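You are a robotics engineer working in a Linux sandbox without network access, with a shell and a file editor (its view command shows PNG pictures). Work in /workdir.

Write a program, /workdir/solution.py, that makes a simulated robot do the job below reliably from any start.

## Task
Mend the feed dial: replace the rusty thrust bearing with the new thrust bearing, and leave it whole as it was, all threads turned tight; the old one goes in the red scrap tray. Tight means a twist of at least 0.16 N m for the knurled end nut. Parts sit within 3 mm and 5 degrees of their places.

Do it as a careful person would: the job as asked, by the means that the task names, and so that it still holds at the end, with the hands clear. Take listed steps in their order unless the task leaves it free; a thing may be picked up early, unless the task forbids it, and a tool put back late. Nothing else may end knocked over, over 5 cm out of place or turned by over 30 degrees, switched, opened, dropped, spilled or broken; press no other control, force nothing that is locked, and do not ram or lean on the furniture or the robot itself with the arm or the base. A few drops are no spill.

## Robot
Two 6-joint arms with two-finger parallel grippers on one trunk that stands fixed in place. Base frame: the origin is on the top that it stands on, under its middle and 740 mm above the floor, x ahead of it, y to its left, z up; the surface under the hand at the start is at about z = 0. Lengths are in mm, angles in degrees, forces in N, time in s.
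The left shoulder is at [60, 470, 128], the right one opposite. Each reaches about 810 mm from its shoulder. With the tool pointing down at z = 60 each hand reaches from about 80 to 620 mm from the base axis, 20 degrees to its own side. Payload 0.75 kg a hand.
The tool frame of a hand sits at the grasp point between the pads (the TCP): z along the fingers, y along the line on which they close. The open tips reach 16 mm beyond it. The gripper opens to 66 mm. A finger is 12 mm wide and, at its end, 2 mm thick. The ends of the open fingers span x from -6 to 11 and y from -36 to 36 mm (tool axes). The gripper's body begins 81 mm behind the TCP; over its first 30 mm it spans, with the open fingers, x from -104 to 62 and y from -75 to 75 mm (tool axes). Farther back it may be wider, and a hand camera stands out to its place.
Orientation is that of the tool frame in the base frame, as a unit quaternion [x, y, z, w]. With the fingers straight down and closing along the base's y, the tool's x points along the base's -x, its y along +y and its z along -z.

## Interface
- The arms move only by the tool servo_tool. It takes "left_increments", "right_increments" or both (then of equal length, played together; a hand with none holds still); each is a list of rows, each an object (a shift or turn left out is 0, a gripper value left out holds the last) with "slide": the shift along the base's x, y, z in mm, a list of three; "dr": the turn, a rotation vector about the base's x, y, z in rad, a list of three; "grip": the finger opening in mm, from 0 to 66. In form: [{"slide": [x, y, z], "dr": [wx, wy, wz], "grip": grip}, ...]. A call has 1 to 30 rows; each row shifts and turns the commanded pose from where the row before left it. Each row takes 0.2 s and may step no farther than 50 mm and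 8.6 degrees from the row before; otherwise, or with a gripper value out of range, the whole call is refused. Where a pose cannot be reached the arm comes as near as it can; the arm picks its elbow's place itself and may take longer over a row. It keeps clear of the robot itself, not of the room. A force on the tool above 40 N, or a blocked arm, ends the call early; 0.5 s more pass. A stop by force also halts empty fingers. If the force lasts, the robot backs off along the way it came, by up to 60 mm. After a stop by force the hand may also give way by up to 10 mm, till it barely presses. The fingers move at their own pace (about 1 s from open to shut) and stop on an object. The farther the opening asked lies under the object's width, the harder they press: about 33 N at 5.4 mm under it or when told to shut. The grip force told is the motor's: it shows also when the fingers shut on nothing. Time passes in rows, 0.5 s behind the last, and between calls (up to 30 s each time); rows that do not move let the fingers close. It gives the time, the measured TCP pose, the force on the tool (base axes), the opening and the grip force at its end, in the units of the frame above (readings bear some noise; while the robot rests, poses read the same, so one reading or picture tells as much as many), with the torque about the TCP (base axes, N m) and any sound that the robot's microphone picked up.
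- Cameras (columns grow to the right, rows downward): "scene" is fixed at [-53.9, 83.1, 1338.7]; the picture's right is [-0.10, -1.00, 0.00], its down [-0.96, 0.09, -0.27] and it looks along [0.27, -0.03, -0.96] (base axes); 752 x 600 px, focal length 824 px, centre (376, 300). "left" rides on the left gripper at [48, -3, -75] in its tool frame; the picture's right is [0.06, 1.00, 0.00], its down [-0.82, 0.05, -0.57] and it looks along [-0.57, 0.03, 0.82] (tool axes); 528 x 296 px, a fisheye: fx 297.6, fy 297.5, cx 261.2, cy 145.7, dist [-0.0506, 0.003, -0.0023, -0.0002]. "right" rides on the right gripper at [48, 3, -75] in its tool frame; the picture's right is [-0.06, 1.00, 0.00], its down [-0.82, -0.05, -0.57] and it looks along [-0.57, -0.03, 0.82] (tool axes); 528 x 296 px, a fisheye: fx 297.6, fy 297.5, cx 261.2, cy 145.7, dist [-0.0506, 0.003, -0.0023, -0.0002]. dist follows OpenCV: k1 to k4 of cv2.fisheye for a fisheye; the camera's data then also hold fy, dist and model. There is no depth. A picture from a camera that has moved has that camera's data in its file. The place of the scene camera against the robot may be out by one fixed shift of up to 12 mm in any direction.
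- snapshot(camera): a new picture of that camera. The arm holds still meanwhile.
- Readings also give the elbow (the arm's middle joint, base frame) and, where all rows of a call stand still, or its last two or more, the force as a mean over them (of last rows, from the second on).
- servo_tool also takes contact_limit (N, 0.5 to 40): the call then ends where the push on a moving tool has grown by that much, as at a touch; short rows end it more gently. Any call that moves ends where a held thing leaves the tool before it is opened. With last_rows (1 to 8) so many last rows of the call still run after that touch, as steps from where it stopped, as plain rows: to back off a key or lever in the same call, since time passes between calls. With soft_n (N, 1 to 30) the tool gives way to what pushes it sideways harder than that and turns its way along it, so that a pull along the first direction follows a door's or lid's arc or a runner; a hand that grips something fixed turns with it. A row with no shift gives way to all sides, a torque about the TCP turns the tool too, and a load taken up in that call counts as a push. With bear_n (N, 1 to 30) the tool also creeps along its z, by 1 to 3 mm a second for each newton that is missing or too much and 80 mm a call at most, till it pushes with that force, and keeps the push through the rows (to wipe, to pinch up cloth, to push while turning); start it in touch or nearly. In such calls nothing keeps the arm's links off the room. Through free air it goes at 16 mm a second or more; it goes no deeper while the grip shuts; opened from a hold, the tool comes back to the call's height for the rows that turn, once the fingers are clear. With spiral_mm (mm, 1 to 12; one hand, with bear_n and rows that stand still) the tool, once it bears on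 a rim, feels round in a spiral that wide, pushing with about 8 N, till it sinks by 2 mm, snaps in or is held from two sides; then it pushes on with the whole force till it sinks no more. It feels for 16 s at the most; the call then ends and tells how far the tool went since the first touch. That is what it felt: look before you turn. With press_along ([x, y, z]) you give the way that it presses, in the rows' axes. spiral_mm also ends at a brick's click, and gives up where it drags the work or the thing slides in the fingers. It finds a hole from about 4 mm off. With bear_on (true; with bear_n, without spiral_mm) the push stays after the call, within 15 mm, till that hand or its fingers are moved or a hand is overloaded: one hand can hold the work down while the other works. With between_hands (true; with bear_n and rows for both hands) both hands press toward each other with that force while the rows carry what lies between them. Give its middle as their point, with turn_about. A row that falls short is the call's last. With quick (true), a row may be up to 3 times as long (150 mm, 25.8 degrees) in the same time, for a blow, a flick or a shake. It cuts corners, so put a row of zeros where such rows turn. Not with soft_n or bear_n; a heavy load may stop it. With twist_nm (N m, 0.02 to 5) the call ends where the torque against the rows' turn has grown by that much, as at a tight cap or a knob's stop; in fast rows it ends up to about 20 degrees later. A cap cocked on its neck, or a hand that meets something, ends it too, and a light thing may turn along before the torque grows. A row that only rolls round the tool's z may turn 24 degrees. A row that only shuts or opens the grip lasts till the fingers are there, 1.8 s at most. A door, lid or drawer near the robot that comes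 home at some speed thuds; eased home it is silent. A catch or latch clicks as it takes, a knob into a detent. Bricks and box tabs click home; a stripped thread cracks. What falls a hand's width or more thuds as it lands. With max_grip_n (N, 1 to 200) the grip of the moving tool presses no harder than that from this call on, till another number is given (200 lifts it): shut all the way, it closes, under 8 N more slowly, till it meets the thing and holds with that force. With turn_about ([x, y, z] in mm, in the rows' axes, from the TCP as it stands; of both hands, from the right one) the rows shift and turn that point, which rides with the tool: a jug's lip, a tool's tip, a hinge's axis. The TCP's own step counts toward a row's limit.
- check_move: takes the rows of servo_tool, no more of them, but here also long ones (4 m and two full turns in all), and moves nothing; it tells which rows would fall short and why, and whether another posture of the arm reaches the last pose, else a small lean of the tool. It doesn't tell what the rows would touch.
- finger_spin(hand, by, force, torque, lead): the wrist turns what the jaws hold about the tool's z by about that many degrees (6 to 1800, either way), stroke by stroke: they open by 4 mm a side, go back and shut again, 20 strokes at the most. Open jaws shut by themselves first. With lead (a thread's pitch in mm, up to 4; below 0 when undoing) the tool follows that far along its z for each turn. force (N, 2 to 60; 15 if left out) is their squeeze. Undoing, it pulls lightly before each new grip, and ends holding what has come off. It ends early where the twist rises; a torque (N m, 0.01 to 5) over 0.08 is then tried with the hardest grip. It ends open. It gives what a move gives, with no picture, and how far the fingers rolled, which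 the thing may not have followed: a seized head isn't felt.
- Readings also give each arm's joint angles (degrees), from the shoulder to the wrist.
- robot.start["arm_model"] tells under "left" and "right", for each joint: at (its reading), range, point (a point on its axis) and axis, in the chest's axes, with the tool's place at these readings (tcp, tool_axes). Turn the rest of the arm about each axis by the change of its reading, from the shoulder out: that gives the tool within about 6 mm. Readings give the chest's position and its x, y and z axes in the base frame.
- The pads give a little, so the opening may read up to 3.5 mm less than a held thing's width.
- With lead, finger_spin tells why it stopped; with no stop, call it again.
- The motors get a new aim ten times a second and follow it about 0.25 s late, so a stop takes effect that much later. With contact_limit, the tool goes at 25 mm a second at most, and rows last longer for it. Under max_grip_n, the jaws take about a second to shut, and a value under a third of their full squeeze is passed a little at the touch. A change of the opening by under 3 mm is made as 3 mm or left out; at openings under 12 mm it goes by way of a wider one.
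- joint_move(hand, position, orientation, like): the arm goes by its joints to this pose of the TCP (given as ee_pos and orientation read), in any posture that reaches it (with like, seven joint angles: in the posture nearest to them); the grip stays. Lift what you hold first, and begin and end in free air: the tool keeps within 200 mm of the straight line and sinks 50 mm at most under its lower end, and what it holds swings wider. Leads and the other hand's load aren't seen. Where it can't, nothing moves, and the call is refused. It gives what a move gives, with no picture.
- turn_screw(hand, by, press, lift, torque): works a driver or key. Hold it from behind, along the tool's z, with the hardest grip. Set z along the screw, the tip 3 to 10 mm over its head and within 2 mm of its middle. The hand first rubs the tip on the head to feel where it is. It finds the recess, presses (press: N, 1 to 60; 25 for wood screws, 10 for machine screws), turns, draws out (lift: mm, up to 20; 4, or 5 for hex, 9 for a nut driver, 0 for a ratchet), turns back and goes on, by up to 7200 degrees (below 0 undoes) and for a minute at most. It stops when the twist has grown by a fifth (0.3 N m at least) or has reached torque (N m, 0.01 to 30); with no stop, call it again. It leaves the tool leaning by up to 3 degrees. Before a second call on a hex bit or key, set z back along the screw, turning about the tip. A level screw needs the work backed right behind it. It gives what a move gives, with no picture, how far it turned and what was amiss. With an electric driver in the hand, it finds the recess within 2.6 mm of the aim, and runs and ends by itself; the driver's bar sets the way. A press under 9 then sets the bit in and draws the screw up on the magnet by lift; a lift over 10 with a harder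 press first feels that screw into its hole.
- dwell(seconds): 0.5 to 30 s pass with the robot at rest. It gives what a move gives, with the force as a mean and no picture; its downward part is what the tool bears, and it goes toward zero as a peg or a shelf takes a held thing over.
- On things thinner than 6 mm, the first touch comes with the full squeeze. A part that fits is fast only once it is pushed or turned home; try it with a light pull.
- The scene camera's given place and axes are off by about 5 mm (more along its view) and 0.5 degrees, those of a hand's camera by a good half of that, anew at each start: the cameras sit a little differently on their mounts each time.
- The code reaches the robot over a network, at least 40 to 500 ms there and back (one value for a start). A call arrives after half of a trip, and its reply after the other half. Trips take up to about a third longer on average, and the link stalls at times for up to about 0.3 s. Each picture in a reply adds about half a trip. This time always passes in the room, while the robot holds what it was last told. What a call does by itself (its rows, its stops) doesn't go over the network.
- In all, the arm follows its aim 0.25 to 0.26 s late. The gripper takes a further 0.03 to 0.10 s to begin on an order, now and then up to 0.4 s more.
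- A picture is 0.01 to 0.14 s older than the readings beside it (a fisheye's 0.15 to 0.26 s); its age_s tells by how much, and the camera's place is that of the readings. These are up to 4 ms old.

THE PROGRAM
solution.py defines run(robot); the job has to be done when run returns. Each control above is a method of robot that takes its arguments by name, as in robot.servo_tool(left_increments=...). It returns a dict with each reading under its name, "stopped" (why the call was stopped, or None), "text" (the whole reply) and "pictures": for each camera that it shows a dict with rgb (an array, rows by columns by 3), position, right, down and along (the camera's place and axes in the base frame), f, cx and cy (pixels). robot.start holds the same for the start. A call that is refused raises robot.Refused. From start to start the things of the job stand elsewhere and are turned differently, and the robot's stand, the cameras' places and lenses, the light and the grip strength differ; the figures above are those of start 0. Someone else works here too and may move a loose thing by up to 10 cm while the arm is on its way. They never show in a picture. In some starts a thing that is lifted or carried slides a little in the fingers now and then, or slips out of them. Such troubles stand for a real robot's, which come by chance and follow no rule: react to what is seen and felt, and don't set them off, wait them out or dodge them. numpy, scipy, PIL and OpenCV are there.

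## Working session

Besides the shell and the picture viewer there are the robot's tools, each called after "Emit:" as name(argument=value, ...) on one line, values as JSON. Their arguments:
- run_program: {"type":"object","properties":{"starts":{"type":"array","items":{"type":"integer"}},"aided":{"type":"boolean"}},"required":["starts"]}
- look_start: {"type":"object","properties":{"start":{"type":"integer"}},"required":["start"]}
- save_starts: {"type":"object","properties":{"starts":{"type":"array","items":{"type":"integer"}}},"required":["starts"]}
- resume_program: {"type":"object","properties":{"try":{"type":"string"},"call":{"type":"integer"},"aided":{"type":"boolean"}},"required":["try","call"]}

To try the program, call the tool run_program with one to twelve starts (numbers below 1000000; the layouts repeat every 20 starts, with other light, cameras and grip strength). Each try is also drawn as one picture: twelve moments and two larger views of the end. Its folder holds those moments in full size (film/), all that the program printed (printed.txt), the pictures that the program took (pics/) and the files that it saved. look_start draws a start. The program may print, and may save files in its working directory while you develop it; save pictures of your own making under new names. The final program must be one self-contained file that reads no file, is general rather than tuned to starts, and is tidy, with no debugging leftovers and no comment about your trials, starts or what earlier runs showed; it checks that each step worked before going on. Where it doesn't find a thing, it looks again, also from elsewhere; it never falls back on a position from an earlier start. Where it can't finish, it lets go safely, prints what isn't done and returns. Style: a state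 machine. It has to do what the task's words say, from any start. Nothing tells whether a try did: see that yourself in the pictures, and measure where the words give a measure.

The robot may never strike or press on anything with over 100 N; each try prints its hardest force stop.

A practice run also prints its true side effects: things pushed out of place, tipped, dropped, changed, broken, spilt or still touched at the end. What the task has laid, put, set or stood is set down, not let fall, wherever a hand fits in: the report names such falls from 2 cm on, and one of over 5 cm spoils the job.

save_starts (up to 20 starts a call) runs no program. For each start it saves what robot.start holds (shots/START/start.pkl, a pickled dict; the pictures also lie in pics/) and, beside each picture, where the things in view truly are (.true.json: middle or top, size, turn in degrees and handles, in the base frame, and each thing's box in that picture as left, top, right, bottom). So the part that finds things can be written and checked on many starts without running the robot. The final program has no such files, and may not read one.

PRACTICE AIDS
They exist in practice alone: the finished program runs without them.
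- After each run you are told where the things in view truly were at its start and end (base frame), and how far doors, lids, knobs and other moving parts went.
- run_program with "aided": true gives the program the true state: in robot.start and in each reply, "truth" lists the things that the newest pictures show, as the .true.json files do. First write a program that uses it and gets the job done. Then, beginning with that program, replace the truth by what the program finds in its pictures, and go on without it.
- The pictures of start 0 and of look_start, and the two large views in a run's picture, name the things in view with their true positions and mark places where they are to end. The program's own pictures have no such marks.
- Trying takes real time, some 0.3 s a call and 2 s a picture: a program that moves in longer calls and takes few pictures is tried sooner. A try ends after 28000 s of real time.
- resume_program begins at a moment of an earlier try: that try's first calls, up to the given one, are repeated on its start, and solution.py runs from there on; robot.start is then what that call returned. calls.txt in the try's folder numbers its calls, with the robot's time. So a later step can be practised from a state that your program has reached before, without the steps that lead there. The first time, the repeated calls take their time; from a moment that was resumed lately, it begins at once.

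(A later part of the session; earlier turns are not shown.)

```bash
cd /workdir && cat src/00_head.py src/10_math.py src/20_picture.py src/30_shapes.py src/40_parts.py
```

```text
"""Replaces the thrust bearing of the feed dial.

The dial is taken apart from the top (nut, crank, lock ring, drum, bearing), the rusty
bearing goes into the scrap tray, and the stack is built up again on the new one. The
hands' true poses come from fitting known shapes to the pictures of their cameras.
"""
from collections import Counter, namedtuple
from contextlib import suppress
from enum import Enum, auto
from itertools import islice

import cv2
import numpy as np
from numpy.linalg import norm
from scipy.spatial.transform import Rotation

# ---------------------------------------------------------------------------
# Frames (4 x 4 matrices, mm)
# ---------------------------------------------------------------------------
EY, EZ = np.eye(3)[1:]


def frame(place=(0, 0, 0), axes=None):
    pose = np.eye(4)
    pose[:3, 3] = place
    if axes is not None:
        pose[:3, :3] = axes
    return pose


def rotation(vector):
    return cv2.Rodrigues(np.asarray(vector, float))[0]


def turn_of(axes):
    """The rotation vector of a rotation matrix."""
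    return Rotation.from_matrix(axes[:3, :3]).as_rotvec()


def upright(place, yaw=0.0):
    return frame(place, rotation(EZ * np.radians(yaw)))


def pitched(degrees):
    return frame(axes=rotation(EY * np.radians(degrees)))


def inverse(pose):
    return frame(-pose[:3, :3].T @ pose[:3, 3], pose[:3, :3].T)


def carry(pose, points):
    return np.asarray(points, float) @ pose[:3, :3].T + pose[:3, 3]


def nudged(pose, twist):
    """The pose shifted, and turned about its own origin, in the outer frame's axes."""
    return frame(pose[:3, 3] + twist[:3], rotation(twist[3:]) @ pose[:3, :3])


def shifted(pose, shift):
    return frame(pose[:3, 3] + shift, pose[:3, :3])


def gap(goal, pose):
    """The twist that nudges pose onto goal."""
    return np.r_[goal[:3, 3] - pose[:3, 3], turn_of(goal[:3, :3] @ pose[:3, :3].T)]


def apart(pose, other):
    """The level distance between two poses."""
    return norm(pose[:2, 3] - other[:2, 3])


def unlike(pose, other):
    """How far two poses differ, turns counting as at 40 mm from the origin."""
    return norm(gap(pose, other) * (1, 1, 1, 40, 40, 40))


def yaw_of(pose):
    return np.degrees(np.arctan2(-pose[0, 1], pose[1, 1]))


def lean_of(pose):
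    return np.degrees(np.arccos(min(1.0, abs(pose[2, 2]))))


def wrap(angle, period=360.0):
    return (angle + period / 2) % period - period / 2


def unit(vectors):
    return vectors / np.maximum(norm(vectors, axis=-1, keepdims=True), 1e-9)


def circle(count):
    angles = np.linspace(0, 2 * np.pi, count, endpoint=False)
    return np.c_[np.cos(angles), np.sin(angles), 0 * angles]


def spread(shifts, turns):
    """Covariance of a twist from deviations in mm and degrees, one for all axes or one each."""
    return np.diag(np.r_[np.ones(3) * shifts, np.ones(3) * np.radians(turns)] ** 2)


def lever(arm):
    """Maps a twist about one point to the same motion about the point `arm` away."""
    matrix = np.eye(6)
    matrix[:3, 3:] = np.cross(np.eye(3), arm).T
    return matrix


# ---------------------------------------------------------------------------
# Pictures, and fitting the outline of a known shape to their edges
# ---------------------------------------------------------------------------
class Picture:
    """One camera picture. `pose` is the best knowledge of where the camera was."""

    def __init__(self, data):
        self.rgb = data["rgb"].astype(np.float32)
        self.size = np.array(self.rgb.shape[1::-1])
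        self.focal = np.array([data["f"], data.get("fy", data["f"])])
        self.centre = np.array([data["cx"], data["cy"]])
        self.dist = data["dist"] if data.get("model") == "fisheye" else None
        axes = np.array([data["right"], data["down"], data["along"]]).T
        self.told = frame(data["position"], Rotation.from_matrix(axes).as_matrix())
        self.pose = self.told
        self.side = self.slopes = None
        self.hidden = np.zeros(self.rgb.shape[:2], np.uint8)
        self.smooth = cv2.GaussianBlur(self.rgb, (0, 0), 0.7)

    def _bend(self, angle):
        return angle * np.polyval([*self.dist[::-1], 1], angle ** 2)

    def lens(self, points):
        """Pixels of points given in the camera's frame."""
        side, depth = points[..., :2], points[..., 2:]
        if self.dist is None:
            return self.centre + self.focal * side / np.maximum(depth, 1.0)
        angle = np.arctan2(norm(side, axis=-1, keepdims=True), depth)
        return self.centre + self.focal * unit(side) * self._bend(np.minimum(angle, 1.45))

    def project(self, points):
        return self.lens(carry(inverse(self.pose), points))

    def rays(self, pixels):
        """Directions of pixels in the base frame."""
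        side = (np.asarray(pixels, float) - self.centre) / self.focal
        bent = norm(side, axis=-1, keepdims=True)
        angle = np.arctan(bent) if self.dist is None else bent
        for _ in range(0 if self.dist is None else 8):
            angle = angle + bent - self._bend(angle)
        rays = np.concatenate([unit(side) * np.sin(angle), np.cos(angle)], -1)
        return rays @ self.pose[:3, :3].T

    def shows(self, pixels, margin=2):
        inside = np.all((pixels >= margin) & (pixels <= self.size - 1 - margin), axis=-1)
        cells = np.clip(np.rint(pixels), 0, self.size - 1).astype(int)
        return inside & (self.hidden[cells[..., 1], cells[..., 0]] == 0)

    def sample(self, pixels, image=None):
        image = self.smooth if image is None else image
        flat = np.asarray(pixels, np.float32).reshape(-1, 2)
        count = len(flat)
        grid = np.resize(flat, (count // 1024 + 1, 1024, 2))
        values = cv2.remap(image, grid, None, cv2.INTER_LINEAR, borderMode=cv2.BORDER_REPLICATE)
        return values.reshape(-1, *image.shape[2:])[:count].reshape(pixels.shape[:-1] + image.shape[2:])

    def hide(self, corners):
        """Blank out a convex body, with a small margin."""
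        points = np.linspace(*np.broadcast_arrays(corners[:, None], corners[None]), 6)
        hull = cv2.convexHull(np.rint(self.project(points.reshape(-1, 3))).astype(np.int32))
        cv2.fillConvexPoly(self.hidden, hull, 1)
        cv2.polylines(self.hidden, [hull], True, 1, 4)

    def top_view(self, places, height):
        """The picture as it lies on a level plane, and where it shows that plane."""
        pixels = self.project(np.dstack([places, np.full(places.shape[:2], height)]))
        return self.sample(pixels), self.shows(pixels)


def grain(image, shown, blur):
    """Direction of the edges as a doubled angle, of length near 1 on clear ones."""
    along_u = cv2.Sobel(image, cv2.CV_32F, 1, 0, scale=1 / 8)
    along_v = cv2.Sobel(image, cv2.CV_32F, 0, 1, scale=1 / 8)
    uu, vv, uv = ((a * b).sum(2) for a, b in ((along_u, along_u), (along_v, along_v), (along_u, along_v)))
    field = np.dstack([uu - vv, 2 * uv]) / (uu + vv + 30.0)[..., None]
    return cv2.GaussianBlur(field * shown[..., None], (0, 0), blur)


def doubled(normals):
    return np.c_[normals[:, 0] ** 2 - normals[:, 1] ** 2, 2 * normals[:, 0] * normals[:, 1]]


class Shape:
    """Edges and solids of a rigid thing in its own frame.

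    rings (x, y, z, radius) are level circles; walls (x, y, radius, foot, top) are
    upright cylinders that show an outline; lines (from, to, facing) are straight
    edges, seen only from the side they face, or from all sides if that is zero;
    solids (x, y, radius, foot, top) are cylinders that hide what lies behind them.
    """

    def __init__(self, rings=(), walls=(), lines=(), solids=()):
        self.rings, self.walls, self.lines, self.solids = map(list, (rings, walls, lines, solids))

    def __add__(self, other):
        return Shape(self.rings + other.rings, self.walls + other.walls,
                     self.lines + other.lines, self.solids + other.solids)

    def at(self, pose):
        """The same shape, carried to an upright pose."""
        def moved(cylinders):
            return [(*carry(pose, (x, y, 0))[:2], radius, foot + pose[2, 3], top + pose[2, 3])
                    for x, y, radius, foot, top in cylinders]
        return Shape([(*carry(pose, ring[:3]), ring[3]) for ring in self.rings], moved(self.walls),
                     [(*carry(pose, line[:2]), pose[:3, :3] @ line[2]) for line in self.lines],
                     moved(self.solids))

    def edges(self, eye, pitch):
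        """Points along all edges as seen from eye, with their directions."""
        points, tangents = [np.zeros((0, 3))], [np.zeros((0, 3))]
        lines = [(start, end) for start, end, facing in self.lines if np.dot(eye - start, facing) >= 0]
        for x, y, z, radius in self.rings:
            outward = circle(max(12, int(2 * np.pi * radius / pitch)))
            points.append((x, y, z) + radius * outward)
            tangents.append(np.cross(EZ, outward))
        for x, y, radius, foot, top in self.walls:
            distance = np.hypot(eye[0] - x, eye[1] - y)
            for side in (-1, 1) if distance > 1.15 * radius else ():
                angle = np.arctan2(eye[1] - y, eye[0] - x) + side * np.arccos(radius / distance)
                rim = (x + radius * np.cos(angle), y + radius * np.sin(angle))
                lines.append(((*rim, foot), (*rim, top)))
        for start, end in np.reshape(lines, (-1, 2, 3)):
            count = max(2, int(norm(end - start) / pitch))
            points.append(start + np.outer((np.arange(count) + 0.5) / count, end - start))
            tangents.append(np.tile(unit(end - start), (count, 1)))
        return np.vstack(points), np.vstack(tangents)

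    @property
    def extent(self):
        return norm(self.edges(EZ * 1e4, 10)[0][:, :2], axis=1).max()

    def hides(self, points, eye, margin=-0.3):
        hidden = np.zeros(len(points), bool)
        ray = eye - points
        rise = np.where(abs(ray[:, 2]) < 1e-6, 1e-6, ray[:, 2])
        for x, y, radius, foot, top in self.solids:
            ends = (np.array([[foot - margin], [top + margin]]) - points[:, 2]) / rise
            first, last = np.maximum(ends.min(0), 0), np.minimum(ends.max(0), 1)
            offset = points[:, :2] - (x, y)
            nearest = -(offset * ray[:, :2]).sum(1) / np.maximum((ray[:, :2] ** 2).sum(1), 1e-9)
            passing = offset + np.clip(nearest, first, last)[:, None] * ray[:, :2]
            hidden |= (first < last) & (norm(passing, axis=1) < radius + margin)
        return hidden


def outline(picture, shape, pose, screens=(), step=2.5):
    """The visible edge points of a shape: in its frame, as pixels, and their normals."""
    eye = carry(inverse(pose), picture.pose[:3, 3])
    points, tangents = shape.edges(eye, step * max(norm(eye) - 40, 80) / picture.focal[0])
    seen = ~shape.hides(points, eye)
    for screen, screen_pose in screens:
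        into = inverse(screen_pose)
        seen &= ~screen.hides(carry(into @ pose, points), carry(into, picture.pose[:3, 3]), 1.0)
    pixels = picture.project(carry(pose, points))
    along = unit(picture.project(carry(pose, points + 0.1 * tangents)) - pixels)
    seen &= picture.shows(pixels)
    return points[seen], pixels[seen], (along[:, ::-1] * (1, -1))[seen]


def nearest_edges(picture, pixels, normals, reach):
    """For each pixel, the offset of the best edge along its normal, and its contrast."""
    steps = np.arange(-reach - 1.0, reach + 1.01, 0.5)
    across = pixels[:, None] + steps[:, None] * normals[:, None]
    along = (normals[:, ::-1] * (1, -1))[:, None]
    profile = sum(picture.sample(across + k * along) for k in (-1, 0, 1)) / 3
    slope = norm(profile[:, 2:] - profile[:, :-2], axis=2)
    before, here, after = slope[:, :-2], slope[:, 1:-1], slope[:, 2:]
    merit = np.sqrt(here) * np.exp(-0.5 * (steps[2:-2] / (0.75 * reach)) ** 2)
    merit *= (here >= before) & (here > after)
    rows, best = np.arange(len(pixels)), merit.argmax(1)
    before, here, after = before[rows, best], here[rows, best], after[rows, best]
    fraction = 0.5 * (before - after) / np.minimum(before - 2 * here + after, -1e-6)
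    return steps[2:-2][best] + 0.5 * np.clip(fraction, -1, 1), here * (merit[rows, best] > 0)


Fit = namedtuple("Fit", "pose information share count")


def fit_shape(picture, shape, guess, doubt, screens=(), reaches=(5, 3.5, 2.5, 1.5, 1.5), start=None):
    """Move a shape from a guess of covariance `doubt` onto the picture's edges."""
    pose = guess if start is None else start
    prior = np.linalg.inv(doubt)
    probes = np.diag([0.01] * 3 + [1e-4] * 3)
    for reach in reaches:
        points, pixels, normals = outline(picture, shape, pose, screens)
        if len(points) < 8:
            return Fit(guess, np.zeros((6, 6)), 0.0, 0)
        offsets, contrast = nearest_edges(picture, pixels, normals, reach)
        targets = pixels + offsets[:, None] * normals
        trust = contrast ** 2 / (contrast ** 2 + 25.0) * (contrast > 2.5)
        slopes = np.stack([((picture.project(carry(nudged(pose, probe), points)) - pixels)
                            * normals).sum(1) / probe.sum() for probe in probes], 1)
        for scale in (0.6 * reach, 0.4 * reach, 0.3 * reach):
            misses = ((targets - picture.project(carry(pose, points))) * normals).sum(1)
            weights = trust / (1 + (misses / scale) ** 2) ** 2 / max(scale, 1.0) ** 2
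            information = slopes.T @ (weights[:, None] * slopes)
            pull = slopes.T @ (weights * misses) + prior @ gap(guess, pose)
            pose = nudged(pose, np.linalg.solve(information + prior, pull))
    return Fit(pose, information, float(np.mean(trust * (abs(misses) < 0.9))), len(points))


def match_map(field, pixels, normals, shifts):
    """How well an outline agrees with the picture's grain under each of some shifts."""
    cells = np.rint(pixels + shifts[:, None]).astype(int)
    inside = np.all((cells >= 0) & (cells < field.shape[1::-1]), axis=2)
    cells[~inside] = 0
    return ((field[cells[..., 1], cells[..., 0]] * doubled(normals)).sum(2) * inside).mean(1)


def square_grid(half, step):
    ticks = np.arange(-(half // step), half // step + 1) * step
    return np.stack(np.meshgrid(ticks, ticks), -1)


def best_apart(scores, places, count, spacing):
    """Indices of the highest scores whose places lie at least `spacing` from each other."""
    scores, chosen = np.array(scores, float), []
    while len(chosen) < count and np.isfinite(scores).any():
        chosen.append(int(scores.argmax()))
        scores[norm(places - places[chosen[-1]], axis=1) < spacing] = -np.inf
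    return chosen


def seek_shape(picture, shape, guess, doubt, screens=(), tries=4):
    """Like fit_shape, but first looks for the outline all over the range of the doubt."""
    points, pixels, normals = outline(picture, shape, guess, screens)
    if len(points) < 8:
        return Fit(guess, np.zeros((6, 6)), 0.0, 0)
    middle, eye = carry(guess, points.mean(0)), picture.pose[:3, 3]
    arm = lever(middle - guess[:3, 3])[:3]
    sway = np.sqrt(np.linalg.eigvalsh(arm @ doubt @ arm.T)[-1]) * picture.focal[0] / norm(middle - eye)
    shifts = square_grid(np.clip(2.5 * sway, 4, 60), 2).reshape(-1, 2)
    scores = match_map(grain(picture.smooth, picture.hidden == 0, 2), pixels, normals, shifts)
    fits = []
    for index in best_apart(scores, shifts, tries, 4):
        here, there = picture.rays(picture.project(middle) + np.outer((0, 1), shifts[index]))
        pull = doubt @ arm.T
        gain = pull @ np.linalg.inv(arm @ pull + 1e4 * np.outer(here, here) + 1e-3 * np.eye(3))
        start = nudged(guess, gain @ ((there - here) * norm(middle - eye)))
        fits.append(fit_shape(picture, shape, guess, doubt, screens, (4, 3, 2, 1.5, 1.5), start))
        if sway > 8:
            fits.append(fit_shape(picture, shape, guess, doubt, screens, (8, 6, 4, 3, 2, 1.5, 1.5), start))
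    return max(fits, key=lambda fit: fit.share)


def likely_poses(picture, shape, middle, half, yaws, count=5):
    """Upright poses on a square of the table at which the level edges of a shape agree best with the picture."""
    cell, zenith = 1.5, EZ * 1e4
    places = middle[:2] + square_grid(half, cell)
    points, tangents = shape.edges(zenith, cell)
    seen = (abs(tangents[:, 2]) < 0.7) & ~shape.hides(points, zenith)
    points, normals = points[seen], np.cross(tangents[seen], EZ)
    span = int(norm(points[:, :2], axis=1).max() / cell) + 1
    scores = np.zeros((len(yaws), *places.shape[:2]), np.float32)
    levels = np.rint(points[:, 2] / 4)
    for level in (levels == each for each in np.unique(levels)):
        field = cv2.split(grain(*picture.top_view(places, points[level, 2].mean()), 0.8))
        for score, yaw in zip(scores, yaws):
            turn = upright((0, 0, 0), yaw)
            cells = np.rint(carry(turn, points[level]) / cell).astype(int) + span
            for layer, weights in zip(field, doubled(carry(turn, normals[level])).T):
                kernel = np.zeros((2 * span + 1, 2 * span + 1), np.float32)
                np.add.at(kernel, (cells[:, 1], cells[:, 0]), weights)
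                score += cv2.filter2D(layer, -1, kernel, borderType=cv2.BORDER_CONSTANT)
    places, best_yaws = places.reshape(-1, 2), scores.argmax(0).ravel()
    return [upright((*places[index], 0), yaws[best_yaws[index]])
            for index in best_apart(scores.max(0).ravel(), places, count, 12)]


def tint(colours):
    """Red and blue against green, whatever the brightness."""
    logs = np.log(colours + 12)
    return logs[..., ::2] - logs[..., 1:2]


def is_red(colours):
    return (tint(colours)[..., 0] > 0.35) & (tint(colours)[..., 1] > -0.22)


def is_yellow(colours):
    return tint(colours)[..., 1] < -0.33


def colours_round(picture, pose, radius, height=0.0):
    """The colours that a picture shows on a circle about a pose."""
    pixels = picture.project(carry(pose, radius * circle(32) + height * EZ))
    return picture.sample(pixels)[picture.shows(pixels)]


# ---------------------------------------------------------------------------
# Shapes: the gripper's fingers, the dial and its parts
# ---------------------------------------------------------------------------
CORNERS = np.array([(1, 1), (1, -1), (-1, -1), (-1, 1)])
HEXAGON = circle(6)[:, :2]


def finger_edges(width):
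    """The three straight edges that each finger shows its camera, in the tool frame."""
    edges = np.array([[(6.8, 0.0, 15.9), (-0.8, 0.0, 15.9)],
                      [(-2.4, 0.15, 14.1), (-13.2, 3.1, -16.4)],
                      [(8.45, 3.25, 13.8), (11.9, 10.05, -2.9)]]) + (0, width / 2, 0)
    return Shape(lines=[(*edge, np.zeros(3)) for edge in (*edges, *(edges * (1, -1, 1)))])


def finger_hulls(width):
    hull = np.array([(8, 0, 16), (-1.8, 0, 16), (8, 2.4, 16), (-14.5, 3.4, -20), (12.4, 11, -5),
                     (-25.5, 5, -55), (17.5, 25, -30), (20.5, 70, -50), (-25.5, 70, -62)]) + (0, width / 2, 0)
    return hull, hull * (1, -1, 1)


def hand_underside(width):
    """Points all over the side of the hand that faces the work, in the tool frame."""
    body = square_grid(104, 8).reshape(-1, 2)
    body = body[(body[:, 0] <= 64) & (abs(body[:, 1]) <= 76)]
    camera = (48, 0, -58) + np.vstack([20 * circle(12), 10 * circle(6)])
    finger = np.vstack([np.linspace((x, width / 2 + 2, 16), (3 * x, width / 4 + 58, -55), 12) for x in (-7, 0, 8)])
    return np.vstack([np.c_[body, np.full(len(body), -81)], camera, finger, finger * (1, -1, 1)])


def polygon(corners, height, facing=0):
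    """A level, convex outline; its sides show from without (1), within (-1) or anywhere (0)."""
    corners = np.c_[corners, np.full(len(corners), height)]
    lines = []
    for start, end in zip(corners, np.roll(corners, 1, axis=0)):
        outward = np.cross(end - start, EZ)
        lines.append((start, end, facing * outward * np.sign(outward @ (start - corners.mean(0)))))
    return lines


def disc(radius, height, bevel=0.0):
    return Shape(rings=[(0, 0, 0, radius), (0, 0, height, radius - bevel), (0, 0, height, 6.25), (0, 0, 0, 6.25)],
                 walls=[(0, 0, radius, 1, height - 1)], solids=[(0, 0, radius - 0.4, 0, height - 0.3)])


def bolt(place):
    return polygon(place + 7.5 * HEXAGON, 18.2, -1) + polygon(place + 6.7 * HEXAGON, 12, 1)


BASE = Shape(
    lines=(polygon(CORNERS * (44.2, 60), 12.3, -1) + polygon(CORNERS * (43.9, 58.3), 10.8, 1)
           + polygon(CORNERS * (44.6, 58.9), 0, 1) + [line for at in CORNERS * (32, 47) for line in bolt(at)]),
    walls=[(0, 0, 22.6, 22, 54), (0, 0, 29.7, 63, 69), (0, 0, 5.5, 72, 131), (0, 0, 3.8, 136, 146)],
    rings=[(0, 0, 70, 29.8), (0, 0, 148, 3.1)],
    solids=[(0, 0, 21.5, 12, 62), (0, 0, 29.3, 62, 70), (0, 0, 5.2, 70, 133), (0, 0, 3.4, 133, 147.7)])
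BEARING = disc(17.0, 12, 0.3)
DRUM = disc(27.85, 22)
RING = disc(18.6, 12)
CRANK = Shape(
    rings=[(0, 0, 18.9, 14.5), (0, 0, 18.9, 6.25), (0, 0, 0, 14.9), (0, 0, 0, 6.25),
           (0, 35, 18.4, 8), (0, -50, 54, 4)],
    walls=[(0, 0, 14.8, 1, 18), (0, 35, 11.9, 7, 14), (0, -50, 6.8, 5, 12),
           (0, -50, 4.4, 18, 24), (0, -50, 5.2, 24, 31), (0, -50, 6.1, 31, 38), (0, -50, 7, 38, 48)],
    solids=[(0, 0, 14.3, 0, 18.6), (0, 35, 11.7, 4, 15), (0, 35, 8.5, 15, 18.2), (0, -50, 6.5, 3, 14),
            (0, -50, 4.1, 14, 24), (0, -50, 4.9, 24, 38), (0, -50, 6.7, 38, 52)]
    + [(0, y, 4.5, 4, 14) for y in range(-42, 25, 5)])
NUT = Shape(rings=[(0, 0, 18, 13.4), (0, 0, 18, 4.45), (0, 0, 5, 13.6), (0, 0, 0, 9), (0, 0, 0, 4.45)],
            walls=[(0, 0, 13.7, 6, 17)], solids=[(0, 0, 8.8, 0, 5), (0, 0, 13.2, 5, 17.7)])
PLATE_SIDES, PLATE_TOP = np.array([89.0, 120.0]), 12.0
TRAY_SIDES = np.array([130.0, 100.0])
TRAY_FLOOR, TRAY_RIM = 4.0, 25.0
TRAY = Shape(lines=polygon(CORNERS * (TRAY_SIDES / 2 - 0.5), TRAY_RIM - 0.5))
FLANGE, SHOULDER, SPINDLE_TOP = 70.0, 133.0, 148.0
PITCH = 1.25
THREAD_LENGTH = 7.5


class Where(Enum):
    SPINDLE = auto()
    HAND = auto()
    TABLE = auto()
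    TRAY = auto()
    LOST = auto()


class Finish(Enum):
    """Tint of a surface, and half the logarithm of its brightness against the table's."""
    STEEL = (0.0, 0.02, 0.08)
    BLACK = (0.0, 0.05, -0.33)
    RUST = (0.52, -0.3, -0.15)
    BRASS = (0.12, -0.7, 0.08)


TILTS = (-46, -20, -10, 0, 10, 20, 34)  # of the hand about its closing line; beyond them it meets the table


class Part:
    """A part of the dial, and what is known of its whereabouts.

    Standing, it is gripped at the height `pad[1]`, `pad[0]` along the fingers' width. After a fall
    it may lie turned about its y by one of `pitches`; it is then gripped by `handle` (point, width).
    """

    def __init__(self, name, shape, finish, level, pad, keeps_yaw=False, pitches=(90,), handle=None):
        self.name, self.shape, self.finish, self.pad, self.keeps_yaw = name, shape, finish, pad, keeps_yaw
        self.radius, self.height = shape.walls[0][2], shape.rings[0][2] or shape.rings[1][2]
        self.span = max(np.hypot(x, y) + radius for x, y, radius, _, _ in shape.solids)
        self.round = self.span < self.radius + 1
        self.pitches, self.handle = pitches, handle or (self.height / 2 * EZ, 2 * self.radius)
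        self.seat = frame(level * EZ)
        self.where = Where.SPINDLE
        self.on_dial = self.seat
        self.on_table, self.floor, self.pitch = frame(), 0.0, 0
        self.identified, self.false_leads = True, []
        self.in_hand = self.gripped = self.left_at = None

    @property
    def seated(self):
        miss = gap(self.on_dial, self.seat)
        return abs(miss[2]) < 2.5 and (self.round or abs(np.degrees(miss[5])) < 3.5)

    @property
    def possible_pitches(self):
        return (0,) if self.left_at is None else (0, *self.pitches)

    @property
    def width(self):
        return self.handle[1] if self.pitch else 2 * self.radius

    @property
    def opening(self):
        return min(66.0, self.width + 16)

    def fills(self, width):
        return abs(width + 0.7 - self.width) < 3.5

    def rest(self, pitch):
        """How it lies on the table at a pitch; on its side, a handle off the axis droops to the table."""
        height = {0: 0, 90: self.radius, 180: self.height}[abs(pitch)]
        return shifted(pitched(pitch), height * EZ) @ upright(0, 0 if self.round else 5 * np.sign(pitch))

    def at_rest(self, pose, floor):
        """The pose and the pitch in which the part comes to rest from a pose."""
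        axis = pose[:3, 2]
        ahead = unit(axis * (1, 1, 0) if self.round and abs(axis[2]) < 0.7 else np.cross(pose[:3, 1], EZ))
        pitch = (0, 90, 180, -90)[round(np.degrees(np.arctan2(axis @ ahead, axis[2])) / 90) % 4]
        return upright((*pose[:2, 3], floor), np.degrees(np.arctan2(ahead[1], ahead[0]))) @ self.rest(pitch), pitch

    def lay(self, pose, floor):
        (self.on_table, self.pitch), self.floor = self.at_rest(pose, floor), floor

    def grasp(self, yaw, tilt=0.0, pitch=0):
        """The hand's pose in the part's frame, with the pads across its middle."""
        level = frame(self.handle[0] if pitch else self.pad[1] * EZ, self.rest(pitch)[:3, :3].T)
        return level @ hand_pose(0.06 * abs(tilt) * EZ, yaw) @ pitched(tilt) @ frame((-self.pad[0], 0, -10))

    def grasps(self, tilts=(0,), pitch=0):
        yaws = (0, 180) if abs(pitch) == 90 else range(0, 360, 15) if self.round else (90, 270)
        return [self.grasp(yaw, tilt, pitch) for tilt in tilts for yaw in yaws]

    def attitude(self, in_hand):
        """The rest, as near to standing as the hand's tilt allows, in which to put the part down; and its pitch."""
        standing = np.degrees(np.arctan2(in_hand[0, 2], -in_hand[2, 2]))
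        tilts = wrap(standing + np.array([0, 90, -90, 180]))
        tilt = next(tilt for tilt in tilts if TILTS[0] - 15 < tilt < TILTS[-1] + 15)
        pose = hand_pose((0, 0, 0), 0) @ pitched(np.clip(tilt, TILTS[0], TILTS[-1])) @ in_hand
        rest, pitch = self.at_rest(pose, 0)
        return frame((rest[2, 3] + 0.25 * abs(wrap(np.degrees(np.arccos(pose[2, 2] * 0.9999)), 90))) * EZ,
                     pose[:3, :3]), pitch

    def face(self, picture, pose):
        """The colours of the upper face, or of the side where that is up."""
        height = self.height * (0.6 + 0.4 * pose[2, 2])
        return np.vstack([colours_round(picture, pose, radius, height)
                          for radius in (self.radius / 2 + 3, self.radius - 2.5)])

    def by_its_scale(self, picture, pose):
        """The pose, or the same one turned end over end: whichever has the ticks of a scale round its foot."""
        def ticks(end):
            outward = circle(200)
            points = carry(end, self.radius * outward + np.array([2.5, 3.5, 4.5])[:, None, None] * EZ)
            pixels = picture.project(points)
            facing = (unit(picture.pose[:3, 3] - points[1]) * (outward @ end[:3, :3].T)).sum(1)
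            seen = (facing > 0.6 * facing.max()) & picture.shows(pixels[1])
            shade = np.log(picture.sample(pixels, picture.rgb).mean((0, 2)) + 12)
            return abs(2 * shade - np.roll(shade, 2) - np.roll(shade, -2))[seen].sum() / (seen.sum() + 1)
        return max(pose, pose @ shifted(pitched(180), self.height * EZ), key=ticks)

    def has_its_finish(self, picture, pose):
        handle = colours_round(picture, pose @ frame(self.handle[0]), 2, -10)
        if not self.round and is_red(handle).sum() < len(handle) / 2:
            return False
        face = self.face(picture, pose)
        ground = colours_round(picture, frame((*pose[:2, 3], 0)), self.radius + 14)
        if min(len(face), len(ground)) < 6:
            return False
        face, ground = np.median(face, axis=0), np.median(ground, axis=0)
        if face.min() > 235:  # glare, as only bright metal gives it
            return self.finish in (Finish.STEEL, Finish.BRASS)
        seen = np.r_[tint(face), 0.5 * np.log((face.sum() + 1) / (ground.sum() + 1))]
        return min(Finish, key=lambda finish: norm(seen - finish.value)) is self.finish
```

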